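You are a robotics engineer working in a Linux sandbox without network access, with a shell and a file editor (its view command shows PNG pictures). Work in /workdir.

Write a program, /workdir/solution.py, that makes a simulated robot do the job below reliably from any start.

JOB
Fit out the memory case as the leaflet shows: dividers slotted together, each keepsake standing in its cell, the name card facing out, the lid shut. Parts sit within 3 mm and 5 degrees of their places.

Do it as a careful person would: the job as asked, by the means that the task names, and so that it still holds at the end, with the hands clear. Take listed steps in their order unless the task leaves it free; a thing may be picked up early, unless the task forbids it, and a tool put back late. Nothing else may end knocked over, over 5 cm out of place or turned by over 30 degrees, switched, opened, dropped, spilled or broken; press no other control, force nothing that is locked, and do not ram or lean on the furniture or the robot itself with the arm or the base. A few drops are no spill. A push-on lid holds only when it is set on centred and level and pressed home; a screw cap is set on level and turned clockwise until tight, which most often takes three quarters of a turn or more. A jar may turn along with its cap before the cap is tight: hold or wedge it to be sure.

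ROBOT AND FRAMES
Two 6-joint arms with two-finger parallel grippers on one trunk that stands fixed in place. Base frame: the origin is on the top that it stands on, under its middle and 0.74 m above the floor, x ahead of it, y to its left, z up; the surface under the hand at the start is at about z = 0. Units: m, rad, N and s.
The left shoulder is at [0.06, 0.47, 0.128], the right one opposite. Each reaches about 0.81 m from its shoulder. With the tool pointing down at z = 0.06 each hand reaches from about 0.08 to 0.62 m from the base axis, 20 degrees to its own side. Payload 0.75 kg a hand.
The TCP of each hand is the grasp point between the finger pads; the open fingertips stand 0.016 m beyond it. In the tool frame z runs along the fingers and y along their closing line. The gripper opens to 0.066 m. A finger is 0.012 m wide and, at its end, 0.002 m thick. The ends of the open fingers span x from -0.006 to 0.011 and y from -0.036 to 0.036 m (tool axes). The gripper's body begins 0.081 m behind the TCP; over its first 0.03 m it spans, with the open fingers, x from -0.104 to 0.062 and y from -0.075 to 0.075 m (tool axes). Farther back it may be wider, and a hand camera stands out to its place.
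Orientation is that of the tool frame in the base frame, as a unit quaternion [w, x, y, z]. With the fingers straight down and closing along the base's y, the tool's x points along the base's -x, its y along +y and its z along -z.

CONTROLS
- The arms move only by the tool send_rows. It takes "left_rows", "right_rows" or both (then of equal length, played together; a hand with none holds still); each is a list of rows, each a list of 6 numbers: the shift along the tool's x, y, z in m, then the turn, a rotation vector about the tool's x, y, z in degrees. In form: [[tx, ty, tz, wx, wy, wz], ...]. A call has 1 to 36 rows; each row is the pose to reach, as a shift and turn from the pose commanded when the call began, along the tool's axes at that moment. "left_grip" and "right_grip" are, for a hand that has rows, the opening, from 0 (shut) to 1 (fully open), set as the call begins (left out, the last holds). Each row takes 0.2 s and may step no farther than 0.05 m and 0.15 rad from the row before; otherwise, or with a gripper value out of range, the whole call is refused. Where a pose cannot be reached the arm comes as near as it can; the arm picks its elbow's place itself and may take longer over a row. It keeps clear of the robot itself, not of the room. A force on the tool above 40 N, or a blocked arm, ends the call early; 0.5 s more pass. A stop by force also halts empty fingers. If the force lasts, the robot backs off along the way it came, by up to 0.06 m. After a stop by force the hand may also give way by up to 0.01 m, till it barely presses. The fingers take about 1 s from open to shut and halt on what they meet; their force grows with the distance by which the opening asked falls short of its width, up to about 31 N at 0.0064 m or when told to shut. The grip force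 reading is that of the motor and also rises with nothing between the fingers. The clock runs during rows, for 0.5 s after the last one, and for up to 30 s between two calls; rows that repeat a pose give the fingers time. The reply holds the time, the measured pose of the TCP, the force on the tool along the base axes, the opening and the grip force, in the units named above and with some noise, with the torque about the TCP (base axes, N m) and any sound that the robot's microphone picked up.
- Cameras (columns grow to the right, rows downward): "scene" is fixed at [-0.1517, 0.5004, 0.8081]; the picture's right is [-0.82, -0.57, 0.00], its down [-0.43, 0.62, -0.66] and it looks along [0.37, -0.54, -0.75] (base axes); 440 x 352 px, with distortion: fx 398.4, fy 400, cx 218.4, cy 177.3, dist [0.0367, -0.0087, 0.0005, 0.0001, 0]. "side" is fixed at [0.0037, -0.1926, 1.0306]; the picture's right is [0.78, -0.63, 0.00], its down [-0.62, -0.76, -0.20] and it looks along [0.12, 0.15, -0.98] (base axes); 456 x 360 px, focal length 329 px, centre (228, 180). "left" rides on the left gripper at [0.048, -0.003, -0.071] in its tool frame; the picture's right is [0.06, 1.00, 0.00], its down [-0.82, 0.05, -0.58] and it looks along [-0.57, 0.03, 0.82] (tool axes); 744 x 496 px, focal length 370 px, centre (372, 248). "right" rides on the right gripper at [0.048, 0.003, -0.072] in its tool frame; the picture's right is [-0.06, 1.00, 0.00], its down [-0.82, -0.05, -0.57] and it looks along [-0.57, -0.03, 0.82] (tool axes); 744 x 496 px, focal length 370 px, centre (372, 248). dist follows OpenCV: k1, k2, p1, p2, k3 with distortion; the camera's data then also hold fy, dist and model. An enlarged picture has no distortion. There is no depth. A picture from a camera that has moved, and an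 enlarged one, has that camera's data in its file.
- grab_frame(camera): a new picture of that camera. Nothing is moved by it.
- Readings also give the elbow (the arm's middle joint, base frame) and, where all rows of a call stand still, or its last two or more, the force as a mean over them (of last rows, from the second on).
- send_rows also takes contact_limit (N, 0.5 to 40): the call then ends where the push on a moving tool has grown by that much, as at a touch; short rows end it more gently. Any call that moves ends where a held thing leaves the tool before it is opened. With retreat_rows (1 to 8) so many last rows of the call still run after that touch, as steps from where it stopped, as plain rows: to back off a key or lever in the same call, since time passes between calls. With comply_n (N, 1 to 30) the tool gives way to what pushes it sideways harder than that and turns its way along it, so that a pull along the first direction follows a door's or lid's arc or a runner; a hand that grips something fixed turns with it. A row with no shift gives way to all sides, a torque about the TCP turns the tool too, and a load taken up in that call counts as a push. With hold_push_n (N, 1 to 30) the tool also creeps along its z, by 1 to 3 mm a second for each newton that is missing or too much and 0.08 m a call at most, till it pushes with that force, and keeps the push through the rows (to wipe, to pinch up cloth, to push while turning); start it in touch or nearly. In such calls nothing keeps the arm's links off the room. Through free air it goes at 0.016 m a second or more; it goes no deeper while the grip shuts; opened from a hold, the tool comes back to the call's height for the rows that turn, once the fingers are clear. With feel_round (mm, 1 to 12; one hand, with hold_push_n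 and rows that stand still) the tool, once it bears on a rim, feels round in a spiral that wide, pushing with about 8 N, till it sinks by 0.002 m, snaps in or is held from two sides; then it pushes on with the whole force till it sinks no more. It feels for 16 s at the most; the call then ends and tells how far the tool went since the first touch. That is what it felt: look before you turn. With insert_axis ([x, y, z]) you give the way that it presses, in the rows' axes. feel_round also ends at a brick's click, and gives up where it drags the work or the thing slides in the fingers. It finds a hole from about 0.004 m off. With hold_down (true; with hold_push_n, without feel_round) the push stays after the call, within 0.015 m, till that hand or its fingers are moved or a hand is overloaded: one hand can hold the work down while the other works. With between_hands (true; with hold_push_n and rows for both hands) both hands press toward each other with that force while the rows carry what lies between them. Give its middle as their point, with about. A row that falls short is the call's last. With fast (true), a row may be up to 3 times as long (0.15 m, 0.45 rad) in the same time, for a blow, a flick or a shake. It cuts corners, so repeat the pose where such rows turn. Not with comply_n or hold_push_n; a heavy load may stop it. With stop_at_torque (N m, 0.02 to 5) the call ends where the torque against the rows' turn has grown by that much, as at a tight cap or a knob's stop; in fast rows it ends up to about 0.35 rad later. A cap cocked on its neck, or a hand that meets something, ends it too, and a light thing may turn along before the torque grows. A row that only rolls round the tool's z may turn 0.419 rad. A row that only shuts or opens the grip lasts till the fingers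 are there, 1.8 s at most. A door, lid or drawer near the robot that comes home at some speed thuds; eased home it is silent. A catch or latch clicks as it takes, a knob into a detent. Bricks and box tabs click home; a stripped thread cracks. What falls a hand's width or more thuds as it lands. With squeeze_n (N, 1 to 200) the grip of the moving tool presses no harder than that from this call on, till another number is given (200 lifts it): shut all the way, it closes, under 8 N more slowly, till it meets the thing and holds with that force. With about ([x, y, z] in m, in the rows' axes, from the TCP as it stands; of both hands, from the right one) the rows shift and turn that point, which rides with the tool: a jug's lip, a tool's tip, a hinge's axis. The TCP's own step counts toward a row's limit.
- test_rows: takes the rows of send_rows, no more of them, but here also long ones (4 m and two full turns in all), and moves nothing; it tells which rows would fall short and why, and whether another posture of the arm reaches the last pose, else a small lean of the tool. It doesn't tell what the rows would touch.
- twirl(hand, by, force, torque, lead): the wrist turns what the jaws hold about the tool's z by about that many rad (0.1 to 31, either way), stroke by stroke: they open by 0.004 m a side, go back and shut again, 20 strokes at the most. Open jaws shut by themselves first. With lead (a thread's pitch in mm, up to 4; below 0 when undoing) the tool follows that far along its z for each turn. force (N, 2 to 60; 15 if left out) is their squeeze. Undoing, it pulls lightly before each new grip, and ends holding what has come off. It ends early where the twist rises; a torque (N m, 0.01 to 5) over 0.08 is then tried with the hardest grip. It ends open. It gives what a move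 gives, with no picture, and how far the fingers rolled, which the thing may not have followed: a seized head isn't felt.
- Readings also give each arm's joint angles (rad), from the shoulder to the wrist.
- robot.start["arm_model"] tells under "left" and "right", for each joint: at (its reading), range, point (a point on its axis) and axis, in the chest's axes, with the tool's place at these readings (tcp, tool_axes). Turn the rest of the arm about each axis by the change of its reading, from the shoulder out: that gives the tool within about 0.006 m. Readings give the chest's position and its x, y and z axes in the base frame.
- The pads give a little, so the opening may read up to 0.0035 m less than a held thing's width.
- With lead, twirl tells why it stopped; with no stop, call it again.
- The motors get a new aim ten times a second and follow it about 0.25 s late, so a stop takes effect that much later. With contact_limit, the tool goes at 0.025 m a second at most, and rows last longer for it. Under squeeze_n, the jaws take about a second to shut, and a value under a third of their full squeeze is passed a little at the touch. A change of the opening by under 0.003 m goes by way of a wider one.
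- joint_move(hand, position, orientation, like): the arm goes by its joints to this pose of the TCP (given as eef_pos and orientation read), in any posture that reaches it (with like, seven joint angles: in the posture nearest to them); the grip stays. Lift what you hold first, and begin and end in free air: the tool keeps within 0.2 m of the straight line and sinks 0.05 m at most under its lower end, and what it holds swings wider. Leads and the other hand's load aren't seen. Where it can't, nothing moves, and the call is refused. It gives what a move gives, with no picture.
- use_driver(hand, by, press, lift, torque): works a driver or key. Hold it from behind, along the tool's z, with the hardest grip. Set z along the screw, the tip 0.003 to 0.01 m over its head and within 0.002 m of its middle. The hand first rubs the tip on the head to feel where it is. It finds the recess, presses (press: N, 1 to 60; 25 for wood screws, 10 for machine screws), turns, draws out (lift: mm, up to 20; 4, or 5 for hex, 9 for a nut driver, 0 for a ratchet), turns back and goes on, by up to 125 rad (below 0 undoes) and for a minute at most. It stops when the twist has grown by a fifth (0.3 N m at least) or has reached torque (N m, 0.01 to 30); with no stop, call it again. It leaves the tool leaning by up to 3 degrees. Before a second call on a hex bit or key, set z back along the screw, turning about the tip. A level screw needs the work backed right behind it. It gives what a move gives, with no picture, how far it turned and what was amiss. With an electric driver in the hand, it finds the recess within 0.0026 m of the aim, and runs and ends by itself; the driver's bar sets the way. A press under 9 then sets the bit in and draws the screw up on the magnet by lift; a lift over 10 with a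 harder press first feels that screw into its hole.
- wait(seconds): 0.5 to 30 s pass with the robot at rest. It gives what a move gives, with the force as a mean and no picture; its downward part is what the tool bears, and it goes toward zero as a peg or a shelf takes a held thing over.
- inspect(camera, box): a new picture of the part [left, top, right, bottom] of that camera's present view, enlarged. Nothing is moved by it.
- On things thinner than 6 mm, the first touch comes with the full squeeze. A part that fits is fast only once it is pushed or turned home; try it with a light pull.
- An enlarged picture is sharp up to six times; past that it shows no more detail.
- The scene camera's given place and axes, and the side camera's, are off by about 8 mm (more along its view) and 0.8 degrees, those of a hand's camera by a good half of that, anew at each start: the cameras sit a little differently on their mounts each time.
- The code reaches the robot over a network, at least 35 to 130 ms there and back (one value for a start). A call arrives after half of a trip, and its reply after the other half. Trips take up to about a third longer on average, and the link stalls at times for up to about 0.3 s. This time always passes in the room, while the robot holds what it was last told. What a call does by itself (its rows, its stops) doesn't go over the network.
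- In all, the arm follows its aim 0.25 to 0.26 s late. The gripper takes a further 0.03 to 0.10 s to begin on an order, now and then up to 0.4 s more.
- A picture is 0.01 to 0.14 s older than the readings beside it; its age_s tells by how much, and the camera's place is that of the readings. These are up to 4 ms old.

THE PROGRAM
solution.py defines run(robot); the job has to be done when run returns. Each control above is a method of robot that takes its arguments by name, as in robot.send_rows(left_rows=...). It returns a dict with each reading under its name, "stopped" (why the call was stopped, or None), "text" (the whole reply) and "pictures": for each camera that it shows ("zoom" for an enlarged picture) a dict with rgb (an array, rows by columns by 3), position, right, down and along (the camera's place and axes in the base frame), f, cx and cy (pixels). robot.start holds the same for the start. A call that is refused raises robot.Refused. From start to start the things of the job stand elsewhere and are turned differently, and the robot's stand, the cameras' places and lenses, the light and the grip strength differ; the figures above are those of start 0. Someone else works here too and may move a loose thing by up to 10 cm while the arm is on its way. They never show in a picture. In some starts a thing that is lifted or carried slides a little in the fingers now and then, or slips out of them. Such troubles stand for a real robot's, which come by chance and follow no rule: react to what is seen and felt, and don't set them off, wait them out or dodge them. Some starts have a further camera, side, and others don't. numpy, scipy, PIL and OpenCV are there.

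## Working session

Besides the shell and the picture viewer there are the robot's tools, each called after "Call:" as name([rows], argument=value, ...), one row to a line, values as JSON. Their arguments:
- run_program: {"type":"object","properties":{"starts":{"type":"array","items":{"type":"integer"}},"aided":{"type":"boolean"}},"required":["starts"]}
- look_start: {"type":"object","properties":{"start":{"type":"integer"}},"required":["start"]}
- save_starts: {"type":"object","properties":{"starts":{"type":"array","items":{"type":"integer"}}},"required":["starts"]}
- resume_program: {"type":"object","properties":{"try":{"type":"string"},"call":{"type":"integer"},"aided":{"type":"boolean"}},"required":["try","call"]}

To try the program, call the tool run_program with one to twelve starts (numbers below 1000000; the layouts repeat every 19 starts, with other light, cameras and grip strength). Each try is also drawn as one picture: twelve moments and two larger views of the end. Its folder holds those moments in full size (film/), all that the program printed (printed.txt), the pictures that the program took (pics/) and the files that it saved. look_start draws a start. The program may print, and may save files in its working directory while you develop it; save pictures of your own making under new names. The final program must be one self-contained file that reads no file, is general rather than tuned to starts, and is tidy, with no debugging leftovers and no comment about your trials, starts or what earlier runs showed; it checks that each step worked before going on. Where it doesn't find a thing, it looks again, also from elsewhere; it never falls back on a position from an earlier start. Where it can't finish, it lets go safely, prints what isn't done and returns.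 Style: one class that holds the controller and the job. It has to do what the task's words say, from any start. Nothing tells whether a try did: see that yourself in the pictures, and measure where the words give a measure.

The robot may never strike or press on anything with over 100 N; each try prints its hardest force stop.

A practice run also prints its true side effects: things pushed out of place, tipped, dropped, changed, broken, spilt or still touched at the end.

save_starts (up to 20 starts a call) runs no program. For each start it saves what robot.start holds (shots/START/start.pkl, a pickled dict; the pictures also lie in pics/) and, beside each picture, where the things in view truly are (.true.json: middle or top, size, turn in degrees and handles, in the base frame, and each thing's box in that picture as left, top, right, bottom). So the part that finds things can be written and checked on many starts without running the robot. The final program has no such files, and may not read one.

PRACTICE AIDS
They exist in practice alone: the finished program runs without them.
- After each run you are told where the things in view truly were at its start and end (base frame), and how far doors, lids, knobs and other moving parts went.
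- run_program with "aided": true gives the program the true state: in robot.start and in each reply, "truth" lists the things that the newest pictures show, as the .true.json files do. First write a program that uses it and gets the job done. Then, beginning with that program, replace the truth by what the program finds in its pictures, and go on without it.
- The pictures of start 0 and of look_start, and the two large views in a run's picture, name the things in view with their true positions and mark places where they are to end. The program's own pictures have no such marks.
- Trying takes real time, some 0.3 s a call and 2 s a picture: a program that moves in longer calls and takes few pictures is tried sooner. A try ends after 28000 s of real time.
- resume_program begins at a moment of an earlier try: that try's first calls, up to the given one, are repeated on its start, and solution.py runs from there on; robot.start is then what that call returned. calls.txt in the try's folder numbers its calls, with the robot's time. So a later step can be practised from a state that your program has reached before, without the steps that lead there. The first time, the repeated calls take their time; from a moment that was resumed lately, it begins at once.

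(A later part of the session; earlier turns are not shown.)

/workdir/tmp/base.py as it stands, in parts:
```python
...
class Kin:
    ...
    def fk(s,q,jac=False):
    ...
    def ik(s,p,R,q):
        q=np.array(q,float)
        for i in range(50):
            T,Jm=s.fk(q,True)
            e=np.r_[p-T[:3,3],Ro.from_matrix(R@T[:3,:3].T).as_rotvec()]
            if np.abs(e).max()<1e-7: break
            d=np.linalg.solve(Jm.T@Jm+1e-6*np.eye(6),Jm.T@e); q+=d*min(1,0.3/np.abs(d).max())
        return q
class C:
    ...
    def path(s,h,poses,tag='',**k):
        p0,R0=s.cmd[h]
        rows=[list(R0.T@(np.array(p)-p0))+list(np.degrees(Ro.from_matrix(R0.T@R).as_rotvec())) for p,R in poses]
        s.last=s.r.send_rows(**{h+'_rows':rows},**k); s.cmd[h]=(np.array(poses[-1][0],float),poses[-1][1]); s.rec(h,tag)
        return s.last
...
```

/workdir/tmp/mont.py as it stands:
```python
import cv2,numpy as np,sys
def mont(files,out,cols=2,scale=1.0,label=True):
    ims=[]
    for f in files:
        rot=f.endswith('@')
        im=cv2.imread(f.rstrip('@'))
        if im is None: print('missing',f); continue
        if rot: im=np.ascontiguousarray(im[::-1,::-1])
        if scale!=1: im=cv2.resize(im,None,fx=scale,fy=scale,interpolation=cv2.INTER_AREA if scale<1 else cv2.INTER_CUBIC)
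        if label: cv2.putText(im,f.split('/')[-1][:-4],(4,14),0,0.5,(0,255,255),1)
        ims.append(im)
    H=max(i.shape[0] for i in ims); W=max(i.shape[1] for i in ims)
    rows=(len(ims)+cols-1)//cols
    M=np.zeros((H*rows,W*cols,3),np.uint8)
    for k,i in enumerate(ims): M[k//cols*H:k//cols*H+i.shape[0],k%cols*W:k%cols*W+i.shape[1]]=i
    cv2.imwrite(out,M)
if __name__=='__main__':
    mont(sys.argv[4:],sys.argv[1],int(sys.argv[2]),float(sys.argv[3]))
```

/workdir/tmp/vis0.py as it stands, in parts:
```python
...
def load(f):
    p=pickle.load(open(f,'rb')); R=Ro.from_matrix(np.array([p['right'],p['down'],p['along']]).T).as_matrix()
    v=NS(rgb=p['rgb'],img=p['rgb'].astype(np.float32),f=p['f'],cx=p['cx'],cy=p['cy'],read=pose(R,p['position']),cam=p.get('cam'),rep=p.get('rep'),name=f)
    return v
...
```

View /workdir/tmp/a.png

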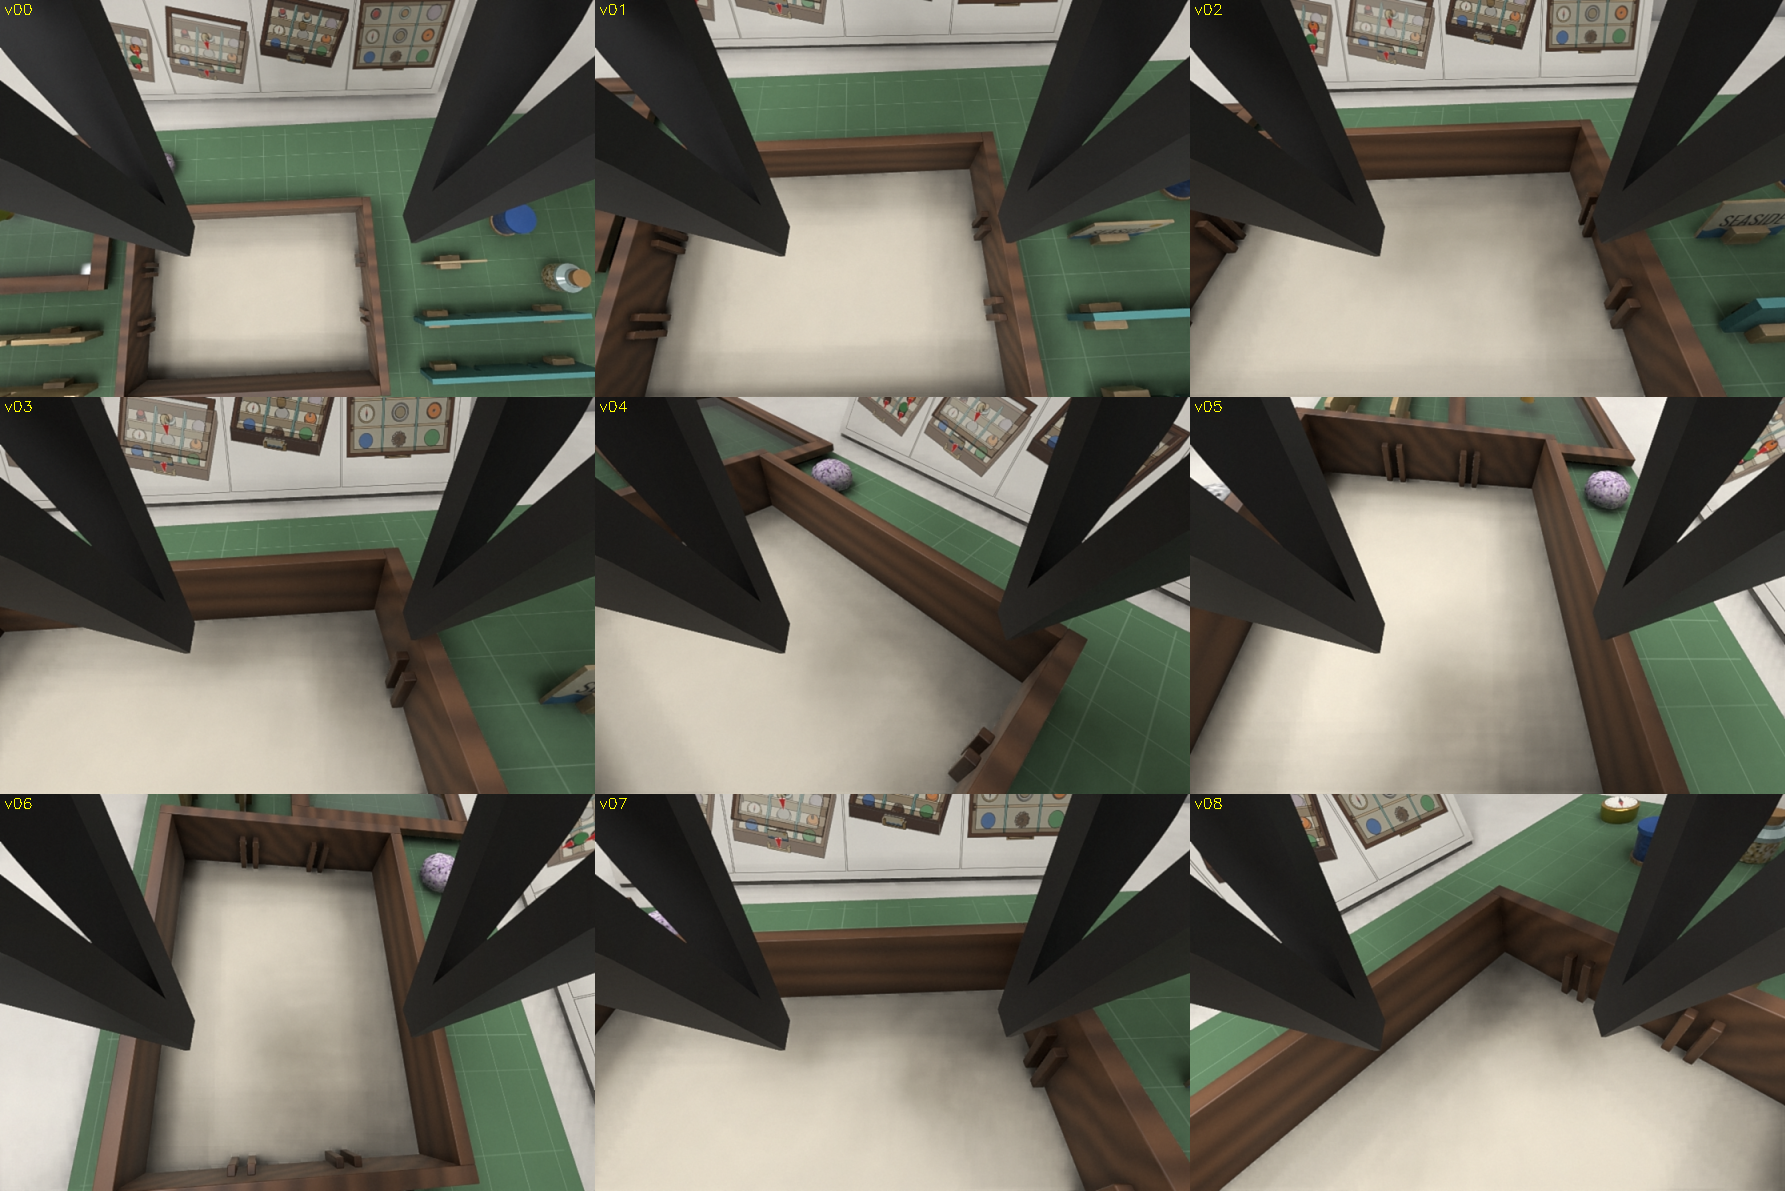

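View /workdir/tmp/b.png

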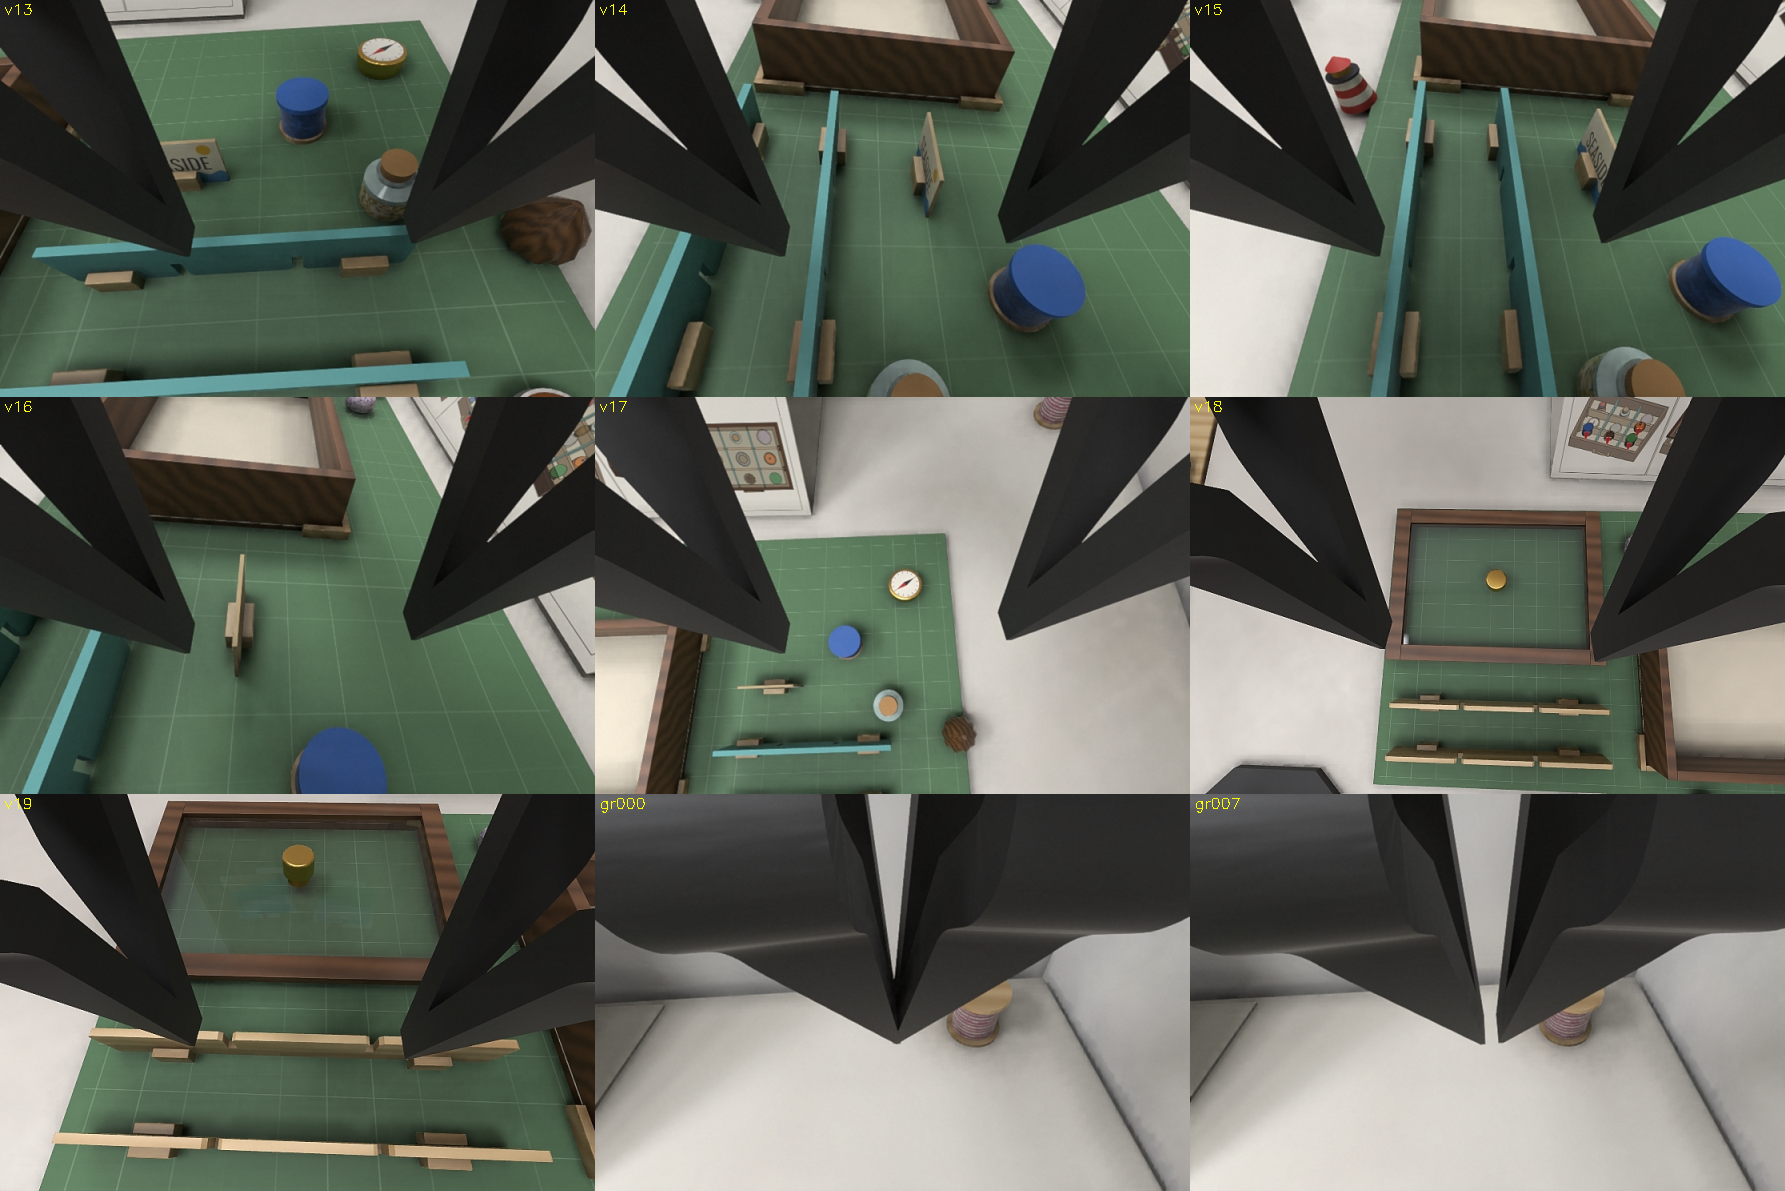

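```bash
cd /workdir; python3 - <<'E'
import cv2,numpy as np
ims=[]
for n in('rib','rib1','long','lid'):
    im=cv2.imread(f'runs/003_start0/{n}.png'); print(im.shape)
    im=cv2.resize(im,(800,int(800*im.shape[0]/im.shape[1])))
    im=(255*(im/255.)**0.65).astype(np.uint8); cv2.imwrite(f'tmp/p{len(ims)}.png',im); ims.append(im)
E
python3 tmp/mont.py tmp/a.png 2 1 tmp/p[0-3].png; python3 - <<'E'
import pickle
p=pickle.load(open('/workdir/runs/006_start0/v00.pkl','rb'))
print({k:v for k,v in p.items() if k not in('rgb','rep')})
p=pickle.load(open('/workdir/runs/006_start0/side_a.pkl','rb'))
print({k:v for k,v in p.items() if k not in('rgb','rep','rep2')}, p['rgb'].shape)
d=pickle.load(open('/workdir/shots/0/start.pkl','rb'))
print(d['arm_model']); print(d.keys())
print({k:v for k,v in d['pictures']['scene'].items() if k!='rgb'})
E
```

```text
(496, 744, 3)
(496, 744, 3)
(496, 744, 3)
(496, 744, 3)
{'position': array([ 0.2914, -0.0595,  0.3288]), 'right': array([ 0.0609,  0.9978, -0.0248]), 'down': array([ 0.9715, -0.0535,  0.2313]), 'along': array([ 0.2295, -0.0382, -0.9726]), 'f': 369.7, 'cx': 372.0, 'cy': 248.0, 'age_s': 0.023, 'cam': 'right', 'rep2': {'stopped': None, 'text': 'taken', 'taken': ''}}
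{'position': array([0.2727, 0.2073, 0.2182]), 'right': array([ 0.9979,  0.0487, -0.042 ]), 'down': array([ 0.0499, -0.1741,  0.9834]), 'along': array([ 0.0407, -0.9835, -0.1762]), 'f': 369.7, 'cx': 372.0, 'cy': 248.0, 'age_s': 0.023, 'cam': 'left'} (496, 744, 3)
{'left': {'at': [0.90757, 0.34069, 0.0, 0.95941, 0.00105, 1.86593, 0.90199], 'range': [[-3.05433, 3.05433], [-1.81514, 1.22173], [0.0, 0.0], [0.03491, 3.10669], [-3.05433, 3.05433], [-1.8326, 2.19911], [-3.05433, 3.05433]], 'point': [[0.06, 0.47, -0.048], [0.06, 0.47, 0.0], [0.06, 0.47, 0.0], [0.1563, 0.3468, 0.2629], [0.2749, 0.1949, 0.3164], [0.3343, 0.119, 0.3431], [0.3326, 0.121, 0.2384]], 'axis': [[0.0, 0.0, -1.0], [0.788, 0.6157, 0.0], [0.0, 0.0, 0.0], [0.788, 0.6157, 0.0], [-0.5933, 0.7593, -0.2675], [0.7881, 0.6155, -0.0009], [0.0157, -0.0186, 0.9997]], 'slides': [False, False, False, False, False, False, False], 'tcp': [0.3312, 0.1227, 0.1435], 'tool_axes': [[-0.9999, 0.0049, 0.015], [0.0052, 0.9998, 0.0185], [-0.0149, 0.0186, -0.9997]]}, 'right': {'at': [0.89029, 0.19391, 0.0, 1.33396, 0.00087, 1.63607, 0.88366], 'range': [[-3.05433, 3.05433], [-1.81514, 1.22173], [0.0, 0.0], [0.03491, 3.10669], [-3.05433, 3.05433], [-1.8326, 2.19911], [-3.05433, 3.05433]], 'point': [[0.06, -0.47, -0.048], [0.06, -0.47, 0.0], [0.06, -0.47, 0.0], [0.1331, -0.3796, 0.2829], [0.2589, -0.2243, 0.2915], [0.3217, -0.1467, 0.2958], [0.3202, -0.1484, 0.1911]], 'axis': [[0.0, 0.0, 1.0], [-0.7773, 0.6291, 0.0], [0.0, 0.0, 0.0], [-0.7773, 0.6291, 0.0], [0.6286, 0.7766, 0.0429], [-0.7773, 0.6291, 0.0008], [-0.0146, -0.0168, -0.9998]], 'slides': [False, False, False, False, False, False, False], 'tcp': [0.3189, -0.15, 0.0961], 'tool_axes': [[-0.9999, -0.0058, 0.0139], [-0.0061, 0.9998, -0.0167], [-0.0138, -0.0168, -0.9998]]}}
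dict_keys(['stopped', 'text', 'time', 'left_eef_pos', 'left_orientation', 'left_ft_force', 'left_ft_torque', 'left_opening', 'left_grasp_force', 'left_joint angles', 'left_elbow', 'right_eef_pos', 'right_orientation', 'right_ft_force', 'right_ft_torque', 'right_opening', 'right_grasp_force', 'right_joint angles', 'right_elbow', 'chest position', 'chest axes', 'pictures', 'arm_model'])
{'position': array([-0.1517,  0.5004,  0.8081]), 'right': array([-0.8234, -0.5674,  0.    ]), 'down': array([-0.4279,  0.621 , -0.6567]), 'along': array([ 0.3726, -0.5407, -0.7542]), 'f': 398.4, 'cx': 218.4, 'cy': 177.3, 'fy': 400.0, 'dist': array([ 0.0367, -0.0087,  0.0005,  0.0001,  0.    ]), 'model': 'radial', 'age_s': 0.065}
```

View /workdir/tmp/a.png

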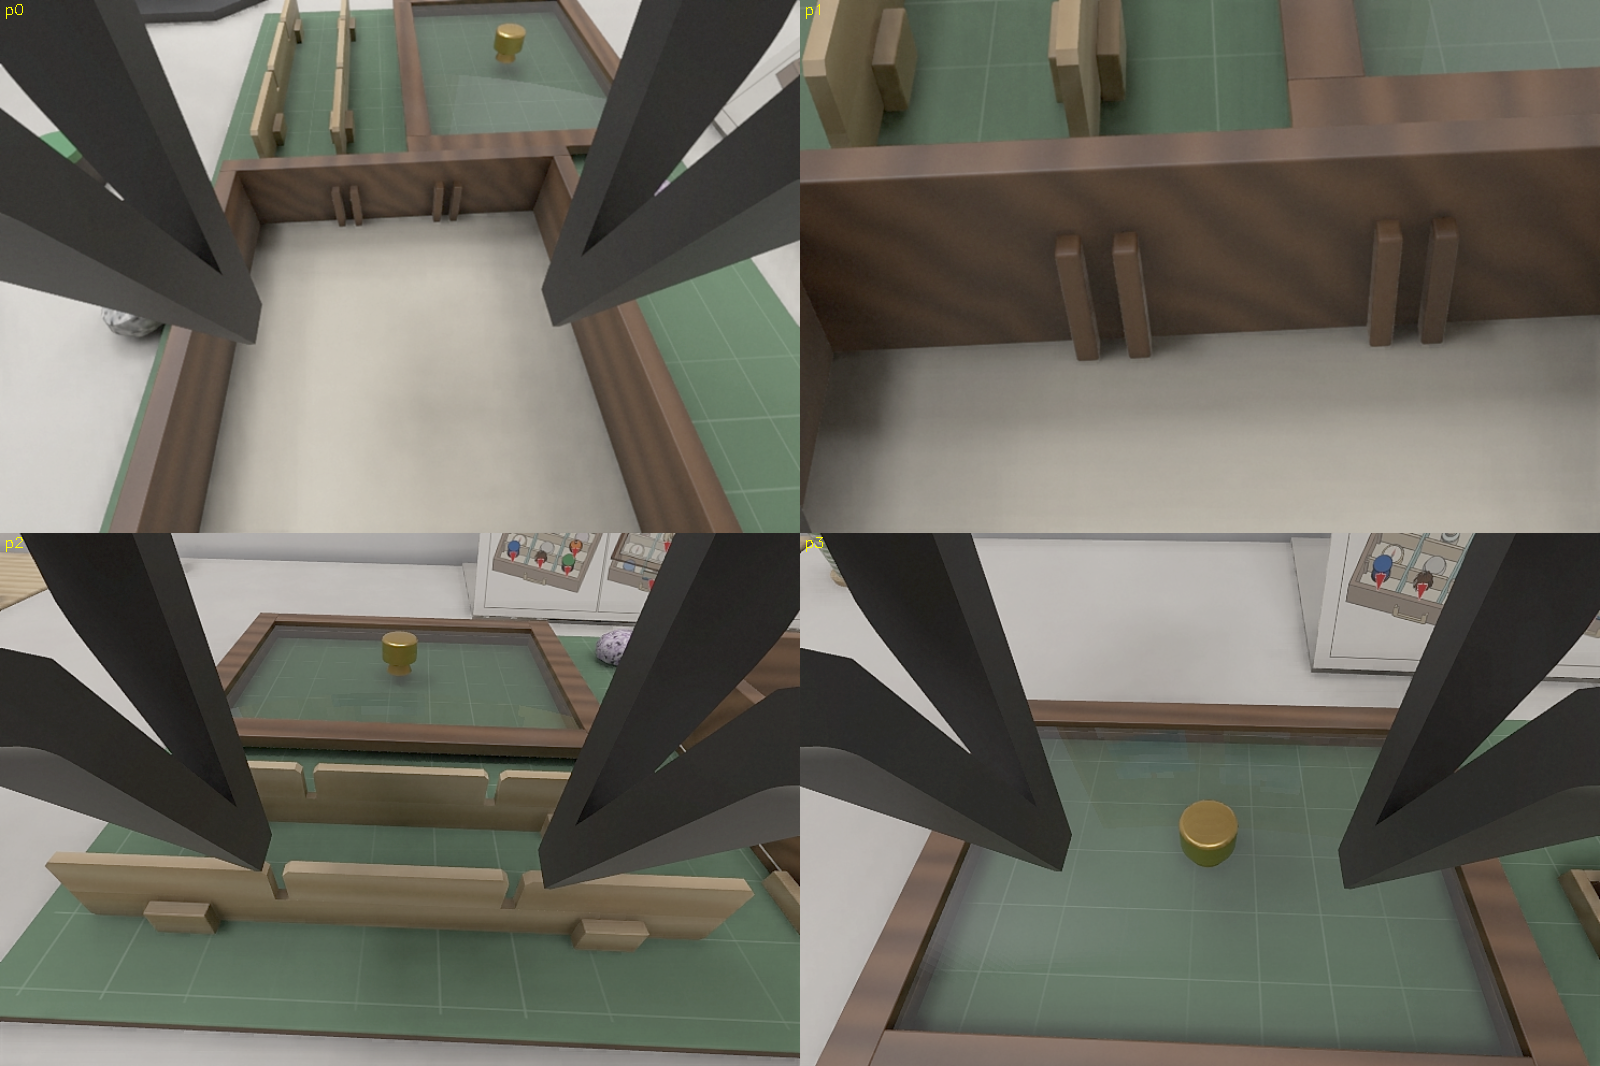

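```bash
cd /workdir; tail -40 runs/007_start0/solution.py; python3 - <<'E'
import sys; sys.path.insert(0,'tmp')
from base import *
L=pickle.load(open('runs/007_start0/log.pkl','rb')); st=pickle.load(open('runs/007_start0/start.pkl','rb'))
K={h:Kin(st,h) for h in('left','right')}
print(len(L))
f=lambda v:' '.join(f'{x:6.1f}' for x in v)
q0=None
for e in L[:90]:
    h=e['h']; r=e['rep']; qm=np.array(r[h+'_joint angles'])[J]
    qc=K[h].ik(*e['cmd'],qm); T=K[h].fk(qm)
    if q0 is None: q0=qc
    print(e['tag'][:6].ljust(6),f((qc-q0)*1000),'|',f((qm-q0)*1000),'|',f((np.array(r[h+'_eef_pos'])-T[:3,3])*1000))
E
```

```text
    def rec(s,h,tag):
        s.log.append(dict(h=h,tag=tag,cmd=s.cmd[h],rep={k:v for k,v in s.last.items() if k not in('pictures',)}))
        pickle.dump(s.log,open('log.pkl','wb'))
    def path(s,h,poses,tag='',**k):
        p0,R0=s.cmd[h]
        rows=[list(R0.T@(np.array(p)-p0))+list(np.degrees(Ro.from_matrix(R0.T@R).as_rotvec())) for p,R in poses]
        s.last=s.r.send_rows(**{h+'_rows':rows},**k); s.cmd[h]=(np.array(poses[-1][0],float),poses[-1][1]); s.rec(h,tag)
        return s.last
    def go(s,h,p,R,hold=2,tag='',quiet=False,**k):
        p0,R0=s.cmd[h]; p=np.array(p,float)
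        w=Ro.from_matrix(R0.T@R).as_rotvec()
        n=int(max(np.linalg.norm(p-p0)/0.03,np.linalg.norm(w)/0.12))+1
        poses=[(p0+(p-p0)*(i+1)/n,R0@Ro.from_rotvec(w*(i+1)/n).as_matrix()) for i in range(n)]
        s.path(h,poses+[poses[-1]]*hold,tag,**k)
        if not quiet: print(h,'cmd',p,'got',s.last[h+'_eef_pos'],np.degrees(Ro.from_matrix(qR(s.last[h+'_orientation'])@R.T).as_rotvec()).round(2),s.last['stopped'],s.last['time'],s.last[h+'_opening'])
        return s.last
    def grip(s,h,g,**k): return s.path(h,[s.cmd[h]]*2,'grip',**{h+'_grip':g},**k)
    def shot(s,cam,name,box=None):
        r=s.r.grab_frame(camera=cam) if box is None else s.r.inspect(camera=cam,box=[int(b) for b in box])
        p=dict(r['pictures'][cam if box is None else 'zoom']); p['cam']=cam; p['rep']={k:v for k,v in s.last.items() if k!='pictures'}; p['rep2']={k:v for k,v in r.items() if k!='pictures'}
        pickle.dump(p,open(name+'.pkl','wb'))
        im=p['rgb'][...,::-1]
        if cam in('left','right'): im=im[::-1,::-1]
        cv2.imwrite(name+'.png',im); return p
def run(robot):
    c=C(robot)
    c.go('left',[0.25,0.30,0.2],ori(0,0))
    h='right'; p0=np.array([0.265,-0.05,0.11]); R0=ori(0,0)
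    c.go(h,p0,R0)
    K=c.kin[h]; q0=K.ik(p0,R0,np.array(c.last[h+'_joint angles'])[J])
    def gq(q,tag,hold=0):
        T=K.fk(q); c.go(h,T[:3,3],T[:3,:3],hold=hold,tag=tag,quiet=True)
    q=q0.copy()
    for j,st in((5,.0012),(4,.0012),(0,.0008),(1,.0012)):
        q[j]+=0.03; gq(q,f'j{j}')
        for k in range(14):
            q[j]+=st; gq(q,f'j{j}')
    p,R=c.cmd[h]; p=p+[0,0,-.015]; c.go(h,p,R,tag='z')
    for k in range(16):
        p=p+[0,0,-.0003]; c.go(h,p,R,hold=0,tag='z',quiet=True)
79
          0.0    0.0    0.0    0.0    0.0    0.0 |   -4.5   -1.6   -4.1    6.4   -1.6   -1.6 |   -0.1    0.2    0.1
        386.3  752.4 -624.3    0.2 -128.4  386.3 |  383.5  745.4 -625.1   -3.6 -127.6  384.4 |    0.2   -0.5    0.6
j5      386.3  752.4 -624.3    0.2 -128.4  416.3 |  383.5  745.4 -625.1   -3.6 -130.6  411.4 |    0.0   -0.5    0.4
j5      386.3  752.4 -624.3    0.2 -128.4  417.5 |  383.5  745.4 -625.1   -3.6 -130.6  411.4 |    0.0   -0.5    0.3
j5      386.3  752.4 -624.3    0.2 -128.4  418.7 |  383.5  745.4 -625.1   -3.6 -130.6  411.4 |   -0.1   -0.5    0.2
j5      386.3  752.4 -624.3    0.2 -128.4  419.9 |  383.5  745.4 -625.1   -3.6 -130.6  411.4 |   -0.1   -0.5    0.1
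j5      386.3  752.4 -624.3    0.2 -128.4  421.1 |  383.5  746.4 -625.1   -2.6 -125.6  418.4 |   -0.1   -0.3   -0.5
j5      386.3  752.4 -624.3    0.2 -128.4  422.3 |  383.5  746.4 -625.1   -2.6 -125.6  418.4 |   -0.1   -0.2   -0.5
j5      386.3  752.4 -624.3    0.2 -128.4  423.5 |  383.5  748.4 -625.1   -2.6 -125.6  418.4 |   -0.1   -0.1    0.2
j5      386.3  752.4 -624.3    0.2 -128.4  424.7 |  383.5  748.4 -625.1   -2.6 -125.6  418.4 |   -0.1   -0.0    0.1
j5      386.3  752.4 -624.3    0.2 -128.4  425.9 |  383.5  748.4 -625.1   -2.6 -125.6  418.4 |   -0.1    0.1    0.1
j5      386.3  752.4 -624.3    0.2 -128.4  427.1 |  383.5  750.4 -625.1   -2.6 -125.6  425.4 |    0.1   -0.0    0.2
j5      386.3  752.4 -624.3    0.2 -128.4  428.3 |  383.5  750.4 -625.1   -2.6 -127.6  427.4 |   -0.1   -0.3    0.2
j5      386.3  752.4 -624.3    0.2 -128.4  429.5 |  383.5  750.4 -625.1   -2.6 -127.6  427.4 |   -0.1   -0.3    0.2
j5      386.3  752.4 -624.3    0.2 -128.4  430.7 |  383.5  750.4 -625.1   -2.6 -125.6  427.4 |   -0.0    0.2    0.2
j5      386.3  752.4 -624.3    0.2 -128.4  431.9 |  383.5  750.4 -627.1   -2.6 -123.6  427.4 |   -0.2   -0.2   -0.4
j5      386.3  752.4 -624.3    0.2 -128.4  433.1 |  383.5  750.4 -627.1   -2.6 -123.6  427.4 |   -0.2   -0.2   -0.4
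j4      386.3  752.4 -624.3    0.2  -98.4  433.1 |  383.5  752.4 -627.1   -2.6 -100.6  427.4 |   -0.1   -0.2    0.5
j4      386.3  752.4 -624.3    0.2  -97.2  433.1 |  383.5  752.4 -627.1   -2.6  -95.6  427.4 |   -0.2   -0.3    0.4
j4      386.3  752.4 -624.3    0.2  -96.0  433.1 |  383.5  752.4 -627.1   -2.6  -95.6  427.4 |   -0.2   -0.3    0.4
j4      386.3  752.4 -624.3    0.2  -94.8  433.1 |  383.5  752.4 -627.1   -2.6  -95.6  427.4 |   -0.2   -0.3    0.4
j4      386.3  752.4 -624.3    0.2  -93.6  433.1 |  383.5  752.4 -627.1   -2.6  -95.6  427.4 |   -0.2   -0.2    0.3
j4      386.3  752.4 -624.3    0.2  -92.4  433.1 |  383.5  752.4 -627.1   -2.6  -95.6  427.4 |   -0.2   -0.2    0.3
j4      386.3  752.4 -624.3    0.2  -91.2  433.1 |  383.5  752.4 -627.1   -2.6  -95.6  427.4 |   -0.2   -0.2    0.3
j4      386.3  752.4 -624.3    0.2  -90.0  433.1 |  383.5  752.4 -627.1   -2.6  -95.6  427.4 |   -0.2   -0.2    0.2
j4      386.3  752.4 -624.3    0.2  -88.8  433.1 |  383.5  752.4 -627.1   -2.6  -95.6  427.4 |   -0.3   -0.3    0.2
j4      386.3  752.4 -624.3    0.2  -87.6  433.1 |  384.5  752.4 -627.1   -0.6  -85.6  427.4 |   -0.1   -0.6    0.4
j4      386.3  752.4 -624.3    0.2  -86.4  433.1 |  384.5  752.4 -627.1   -0.6  -85.6  427.4 |   -0.1   -0.5    0.4
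j4      386.3  752.4 -624.3    0.2  -85.2  433.1 |  384.5  752.4 -627.1   -0.6  -85.6  427.4 |   -0.1   -0.6    0.3
j4      386.3  752.4 -624.3    0.2  -84.0  433.1 |  384.5  752.4 -627.1   -0.6  -81.6  427.4 |   -0.0   -0.3    0.3
j4      386.3  752.4 -624.3    0.2  -82.8  433.1 |  384.5  752.4 -627.1   -0.6  -81.6  427.4 |   -0.0   -0.2    0.4
j4      386.3  752.4 -624.3    0.2  -81.6  433.1 |  384.5  752.4 -627.1   -0.6  -81.6  427.4 |   -0.0   -0.2    0.3
j0      416.3  752.4 -624.3    0.2  -81.6  433.1 |  410.5  752.4 -627.1   -0.6  -81.6  429.4 |   -0.3   -0.3    0.3
j0      417.1  752.4 -624.3    0.2  -81.6  433.1 |  410.5  752.4 -627.1   -0.6  -81.6  429.4 |   -0.4   -0.2    0.3
j0      417.9  752.4 -624.3    0.2  -81.6  433.1 |  410.5  752.4 -627.1   -0.6  -81.6  431.4 |   -0.5   -0.2    0.3
j0      418.7  752.4 -624.3    0.2  -81.6  433.1 |  410.5  752.4 -627.1   -0.6  -81.6  431.4 |   -0.5   -0.1    0.3
j0      419.5  752.4 -624.3    0.2  -81.6  433.1 |  410.5  752.4 -627.1   -0.6  -81.6  431.4 |   -0.6   -0.1    0.2
j0      420.3  752.4 -624.3    0.2  -81.6  433.1 |  412.5  752.4 -627.1   -0.6  -79.6  431.4 |    0.2   -0.1    0.2
j0      421.1  752.4 -624.3    0.2  -81.6  433.1 |  412.5  752.4 -627.1   -0.6  -79.6  431.4 |    0.2   -0.1    0.2
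j0      421.9  752.4 -624.3    0.2  -81.6  433.1 |  414.5  752.4 -627.1   -0.6  -79.6  431.4 |   -0.1    0.4    0.1
j0      422.7  752.4 -624.3    0.2  -81.6  433.1 |  414.5  753.4 -629.1   -0.6  -79.6  431.4 |   -0.4   -0.1   -0.0
j0      423.5  752.4 -624.3    0.2  -81.6  433.1 |  414.5  753.4 -629.1   -0.6  -79.6  431.4 |   -0.4   -0.1   -0.1
j0      424.3  752.4 -624.3    0.2  -81.6  433.1 |  416.5  753.4 -629.1   -0.6  -79.6  431.4 |   -0.4   -0.2   -0.2
j0      425.1  752.4 -624.3    0.2  -81.6  433.1 |  417.5  753.4 -629.1   -0.6  -79.6  431.4 |   -0.1   -0.3   -0.2
j0      425.9  752.4 -624.3    0.2  -81.6  433.1 |  417.5  753.4 -629.1   -0.6  -79.6  431.4 |   -0.1   -0.3   -0.2
j0      426.7  752.4 -624.3    0.2  -81.6  433.1 |  417.5  753.4 -629.1   -0.6  -79.6  431.4 |   -0.2   -0.3   -0.3
j0      427.5  752.4 -624.3    0.2  -81.6  433.1 |  417.5  753.4 -629.1   -0.6  -78.6  431.4 |   -0.2   -0.1   -0.3
j1      427.5  782.4 -624.3    0.2  -81.6  433.1 |  421.5  778.4 -629.1   -5.6  -79.6  431.4 |   -0.4   -0.1    0.1
j1      427.5  783.6 -624.3    0.2  -81.6  433.1 |  421.5  781.4 -629.1   -5.6  -78.6  431.4 |   -0.4   -0.4    0.1
j1      427.5  784.8 -624.3    0.2  -81.6  433.1 |  421.5  781.4 -629.1   -5.6  -78.6  431.4 |   -0.4   -0.4    0.1
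j1      427.5  786.0 -624.3    0.2  -81.6  433.1 |  421.5  781.4 -629.1   -5.6  -79.6  431.4 |   -0.3   -0.1   -0.0
j1      427.5  787.2 -624.3    0.2  -81.6  433.1 |  421.5  781.4 -629.1   -5.6  -79.6  431.4 |   -0.3   -0.0   -0.1
j1      427.5  788.4 -624.3    0.2  -81.6  433.1 |  421.5  781.4 -629.1   -5.6  -79.6  431.4 |   -0.4   -0.0   -0.2
j1      427.5  789.6 -624.3    0.2  -81.6  433.1 |  421.5  781.4 -629.1   -5.6  -83.6  431.4 |   -0.7   -0.2   -0.4
j1      427.5  790.8 -624.3    0.2  -81.6  433.1 |  421.5  781.4 -629.1   -3.6  -83.6  431.4 |   -0.4   -0.3   -0.4
j1      427.5  792.0 -624.3    0.2  -81.6  433.1 |  423.5  783.4 -625.1   -3.6  -88.6  431.4 |    0.7   -0.1    0.2
j1      427.5  793.2 -624.3    0.2  -81.6  433.1 |  423.5  790.4 -625.1   -5.6  -72.6  432.4 |    0.2    0.0   -0.1
j1      427.5  794.4 -624.3    0.2  -81.6  433.1 |  423.5  792.4 -627.1   -5.6  -72.6  432.4 |    0.1   -0.2   -0.2
j1      427.5  795.6 -624.3    0.2  -81.6  433.1 |  423.5  792.4 -627.1   -3.6  -72.6  432.4 |    0.5   -0.3   -0.1
j1      427.5  796.8 -624.3    0.2  -81.6  433.1 |  423.5  794.4 -627.1   -3.6  -74.6  432.4 |    0.7   -0.2    0.8
j1      427.5  798.0 -624.3    0.2  -81.6  433.1 |  423.5  794.4 -627.1   -3.6  -74.6  432.4 |    0.7   -0.1    0.8
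j1      427.5  799.2 -624.3    0.2  -81.6  433.1 |  423.5  795.4 -629.1   -3.6  -76.6  432.4 |    0.1   -0.7    0.2
z       427.5  814.7 -597.6    0.2 -123.7  433.0 |  423.5  807.4 -608.1   -3.6 -120.6  432.4 |    0.1   -0.4    0.4
z       427.5  815.0 -597.1    0.2 -124.6  433.0 |  423.5  809.4 -608.1   -3.6 -120.6  432.4 |    0.0   -0.2   -0.4
z       427.5  815.4 -596.6    0.2 -125.4  433.0 |  423.5  811.4 -608.1   -3.6 -120.6  432.4 |    0.0   -0.1    0.3
z       427.5  815.7 -596.1    0.2 -126.2  433.0 |  423.5  811.4 -608.1   -3.6 -123.6  432.4 |   -0.1   -0.3    0.3
z       427.5  816.0 -595.6    0.2 -127.1  433.0 |  423.5  811.4 -608.1   -3.6 -123.6  432.4 |   -0.1   -0.4    0.1
z       427.5  816.4 -595.1    0.2 -127.9  433.0 |  423.5  811.4 -606.1   -3.6 -123.6  432.4 |    0.1   -0.2    0.4
z       427.5  816.7 -594.6    0.2 -128.7  433.0 |  423.5  811.4 -606.1   -3.6 -123.6  432.4 |    0.1   -0.2    0.3
z       427.5  817.0 -594.1    0.2 -129.6  433.0 |  423.5  811.4 -606.1   -3.6 -123.6  432.4 |    0.0   -0.3    0.1
z       427.5  817.4 -593.6    0.2 -130.4  433.0 |  423.5  811.4 -603.1   -3.6 -127.6  432.4 |   -0.0   -0.3    0.1
z       427.5  817.7 -593.1    0.2 -131.2  433.0 |  423.5  811.4 -603.1   -3.6 -127.6  432.4 |   -0.1   -0.4   -0.1
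z       427.5  818.1 -592.7    0.2 -132.1  433.0 |  423.5  811.4 -603.1   -3.6 -127.6  432.4 |   -0.2   -0.5   -0.3
z       427.5  818.4 -592.2    0.2 -132.9  433.0 |  423.5  811.4 -601.1   -3.6 -130.6  432.4 |   -0.2   -0.2   -0.3
z       427.5  818.7 -591.7    0.2 -133.7  433.0 |  423.5  811.4 -599.1   -3.6 -132.6  432.4 |   -0.3   -0.1   -0.2
z       427.5  819.1 -591.2    0.2 -134.5  433.0 |  423.5  811.4 -599.1   -3.6 -132.6  432.4 |   -0.4   -0.2   -0.3
z       427.5  819.4 -590.7    0.2 -135.4  433.0 |  423.5  813.4 -599.1   -3.6 -132.6  432.4 |   -0.2   -0.2    0.5
z       427.5  819.7 -590.2    0.2 -136.2  433.0 |  424.5  813.4 -599.1   -3.6 -132.6  432.4 |    0.2   -0.4    0.4
z       427.5  820.1 -589.7    0.2 -137.0  433.0 |  424.5  813.4 -598.1   -3.6 -134.6  432.4 |    0.3   -0.1    0.5
```

```bash
cd /workdir; grep -h -i "reach" runs/*/printed.txt runs/*/calls.txt | head -5; python3 - <<'E'
import pickle,glob
for f in glob.glob('runs/00[56]*/log.pkl'):
    for e in pickle.load(open(f,'rb')):
        if 'reach' in e['rep']['text']: print(e['rep']['text'][:900]); print(list(e['rep'])); break
E
head -c 1200 runs/007_start0/calls.txt; python3 - <<'E'
import pickle
q,VT=pickle.load(open('/workdir/tmp/ba.pkl','rb')); print({k:round(v,2) for k,v in q.items()})
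import numpy as np; np.set_printoptions(precision=5,suppress=True)
print(pickle.load(open('/workdir/tmp/Xn.pkl','rb')))
print(pickle.load(open('/workdir/tmp/fing.pkl','rb'))[0])
p=pickle.load(open('/workdir/runs/003_start0/rib1.pkl','rb')); print({k:v for k,v in p.items() if k not in('rgb','rep')})
p=pickle.load(open('/workdir/runs/003_start0/rib.pkl','rb')); print({k:v for k,v in p.items() if k not in('rgb','rep')})
E
```

```text
time: 4.0
left_eef_pos: [0.2497, 0.3298, 0.1989]
left_orientation: [0.002, 0.0, 1.0, -0.004]
left_ft_force: [3.5, -3.8, 2.7]
left_ft_torque: [0.08, 0.06, 0.05]
left_opening: 0.066
left_grasp_force: 0.1
left_joint angles: [0.632, -0.407, 0.0, 2.072, 0.005, 1.47, 0.63]
left_elbow: [0.0081, 0.5079, 0.4268]
right_eef_pos: [0.3051, -0.0613, 0.2447]
right_orientation: [-0.194, 0.001, 0.981, -0.003]
right_ft_force: [-8.4, -10.8, -4.9]
right_ft_torque: [0.01, -0.04, 0.06]
right_opening: 0.066
right_grasp_force: 0.1
right_joint angles: [0.906, 0.737, 0.0, 0.426, 0.375, 2.199, 1.096]
right_elbow: [0.212, -0.277, 0.3099]
right hand out of reach, approached as far as the arm can: row 4 (row 4: joint 5 at its end (1 is at the shoulder); short by 0.006 m and 0.017 rad)
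right joints allow a turn about the tool's z of: [1.92, -4.014]
chest position: [-0.0001, -0.0002, 0.128]
chest axes: [[1.0, 0.0, 0.0]
['stopped', 'text', 'time', 'left_eef_pos', 'left_orientation', 'left_ft_force', 'left_ft_torque', 'left_opening', 'left_grasp_force', 'left_joint angles', 'left_elbow', 'right_eef_pos', 'right_orientation', 'right_ft_force', 'right_ft_torque', 'right_opening', 'right_grasp_force', 'right_joint angles', 'right_elbow', 'right hand out of reach, approached as far as the arm can', "right joints allow a turn about the tool's z of", 'chest position', 'chest axes']
time: 4.3
left_eef_pos: [0.2508, 0.3306, 0.2013]
left_orientation: [0.001, -0.002, 1.0, -0.004]
left_ft_force: [4.4, -2.7, 3.2]
left_ft_torque: [-0.01, 0.09, 0.05]
left_opening: 0.066
left_grasp_force: 0.0
left_joint angles: [0.627, -0.407, 0.0, 2.065, 0.007, 1.477, 0.628]
left_elbow: [0.0082, 0.507, 0.427]
right_eef_pos: [0.3086, -0.0638, 0.2458]
right_orientation: [-0.189, 0.003, 0.982, -0.001]
right_ft_force: [-7.0, -9.1, -5.3]
right_ft_torque: [0.08, -0.1, 0.0]
right_opening: 0.066
right_grasp_force: 0.1
right_joint angles: [0.899, 0.721, 0.0, 0.449, 0.365, 2.185, 1.084]
right_elbow: [0.211, -0.2801, 0.3141]
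right hand out of reach, approached as far as the arm can: row 4 (row 4: joint 5 at its end (1 is at the shoulder); short by 0.008 m and 0.035 rad)
right joints allow a turn about the tool's z of: [1.92, -4.014]
chest position: [0.0002, 0.0001, 0.128]
chest axes: [[1.0, 0.0, 0.0]
['stopped', 'text', 'time', 'left_eef_pos', 'left_orientation', 'left_ft_force', 'left_ft_torque', 'left_opening', 'left_grasp_force', 'left_joint angles', 'left_elbow', 'right_eef_pos', 'right_orientation', 'right_ft_force', 'right_ft_torque', 'right_opening', 'right_grasp_force', 'right_joint angles', 'right_elbow', 'right hand out of reach, approached as far as the arm can', "right joints allow a turn about the tool's z of", 'chest position', 'chest axes']
1 2.4 s send_rows
2 4.6 s send_rows
3 5.4 s send_rows
4 6.2 s send_rows
5 6.9 s send_rows
6 7.7 s send_rows
7 8.5 s send_rows
8 9.3 s send_rows
9 10.0 s send_rows
10 10.8 s send_rows
11 11.6 s send_rows
12 12.4 s send_rows
13 13.3 s send_rows
14 14.1 s send_rows
15 14.8 s send_rows
16 15.6 s send_rows
17 16.4 s send_rows
18 17.2 s send_rows
19 17.9 s send_rows
20 18.7 s send_rows
21 19.5 s send_rows
22 20.3 s send_rows
23 21.1 s send_rows
24 21.9 s send_rows
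25 22.6 s send_rows
26 23.4 s send_rows
27 24.2 s send_rows
28 24.9 s send_rows
29 25.7 s send_rows
30 26.5 s send_rows
31 27.3 s send_rows
32 28.1 s send_rows
33 28.9 s send_rows
34 29.6 s send_rows
35 30.4 s send_rows
36 31.2 s send_rows
37 32.0 s send_rows
38 32.7 s send_rows
39 33.5 s send_rows
40 34.3 s send_rows
41 35.1 s send_rows
42 35.9 s send_rows
43 36.6 s send_rows
44 37.4 s send_rows
45 38.2 s send_rows
46 39.0 s send_rows
47 39.8 s send_rows
48 40.6 s send_rows
49 41.3 s send_rows
50 42.1 s send_rows
51 42.9 s send_rows
52 43.7 s send_rows
53 44.4 s send_rows
54 45.2 s send_rows
55 46.0 s send_rows
56 46.8 s send_rows
57 47.6 s send_rows
58 48.3 s send_rows
59 49.1 s send_rows
60 49.9 s send_rows
61 50.7 s send_ro{'matx0': np.float64(-114.77), 'matx1': np.float64(184.24), 'maty0': np.float64(-374.48), 'maty1': np.float64(384.59), 'matz': np.float64(6.0), 'cx': np.float64(83.82), 'cy': np.float64(114.01), 'ix': np.float64(76.19), 'iy': np.float64(106.18), 'top': np.float64(49.8), 'floor': np.float64(11.34), 'ribc': np.float64(26.03), 'ribg': np.float64(2.81), 'ribw': np.float64(6.38), 'ribd': np.float64(101.22), 'ribz': np.float64(36.61), 'd0': np.float64(-80.0), 'd1': np.float64(-32.96), 'ly': np.float64(260.19), 'sy': np.float64(-230.05), 'll': np.float64(105.12), 'sl': np.float64(75.26), 'dt': np.float64(2.09), 'dz': np.float64(35.97), 'slotz': np.float64(21.0), 'lslot': np.float64(35.98), 'sslot': np.float64(26.0), 'slotw': np.float64(2.46), 'cardx': np.float64(20.08), 'cardy': np.float64(-195.07), 'cardt': np.float64(1.04), 'cardw': np.float64(24.83), 'cardz': np.float64(37.82), 'hz': np.float64(17.74), 'hin': np.float64(2.59), 'hout': np.float64(7.48), 'hl': np.float64(9.89), 'lh': np.float64(70.04), 'sh': np.float64(54.98), 'cin': np.float64(1.64), 'cout':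 np.float64(6.51), 'stopz': np.float64(13.65), 'stopin': np.float64(0.98), 'stopout': np.float64(5.94), 'stopl': np.float64(27.17), 'hy0': np.float64(26.53), 'hy1': np.float64(29.09), 'hx': np.float64(-89.26), 'hgap': np.float64(-87.48), 'hlip': np.float64(21.39), 'htop': np.float64(31.86), 'hbot': np.float64(10.29), 'hfl': np.float64(11.13), 'hbar': np.float64(14.82), 'gx': np.float64(-107.16), 'gy': np.float64(-364.35), 'gs': np.float64(25.4), 'lidx': np.float64(93.14), 'lidy': np.float64(265.19), 'lidw': np.float64(15.82), 'lidz0': np.float64(12.5), 'lidz1': np.float64(19.16)}
{'left': array([[ 0.06033, -0.81656, -0.57411,  0.04745],
       [ 0.99818,  0.04966,  0.03426, -0.00266],
       [ 0.00053, -0.57513,  0.81806, -0.07186],
       [ 0.     ,  0.     ,  0.     ,  1.     ]]), 'right': array([[-0.06019, -0.81649, -0.57421,  0.04744],
       [ 0.99819, -0.04922, -0.03465,  0.00277],
       [ 0.00003, -0.57525,  0.81798, -0.07101],
       [ 0.     ,  0.     ,  0.     ,  1.     ]])}
[ -0.80838  -0.39119  14.95813   6.35729  -0.33029  15.06005   8.71955
   1.09071  16.11232 -18.63091   4.61581 -33.88224  14.78254  14.09724
 -13.88396]
{'position': array([ 0.263 , -0.0603,  0.184 ]), 'right': array([-0.9975,  0.07  , -0.0005]), 'down': array([0.0577, 0.8258, 0.561 ]), 'along': array([ 0.0396,  0.5596, -0.8278]), 'f': 1146.2, 'cx': 310.0, 'cy': 46.5, 'age_s': 0.043}
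{'position': array([ 0.263 , -0.0603,  0.184 ]), 'right': array([-0.9975,  0.07  , -0.0005]), 'down': array([0.0577, 0.8258, 0.561 ]), 'along': array([ 0.0397,  0.5596, -0.8278]), 'f': 369.7, 'cx': 372.0, 'cy': 248.0, 'age_s': 0.02}
```

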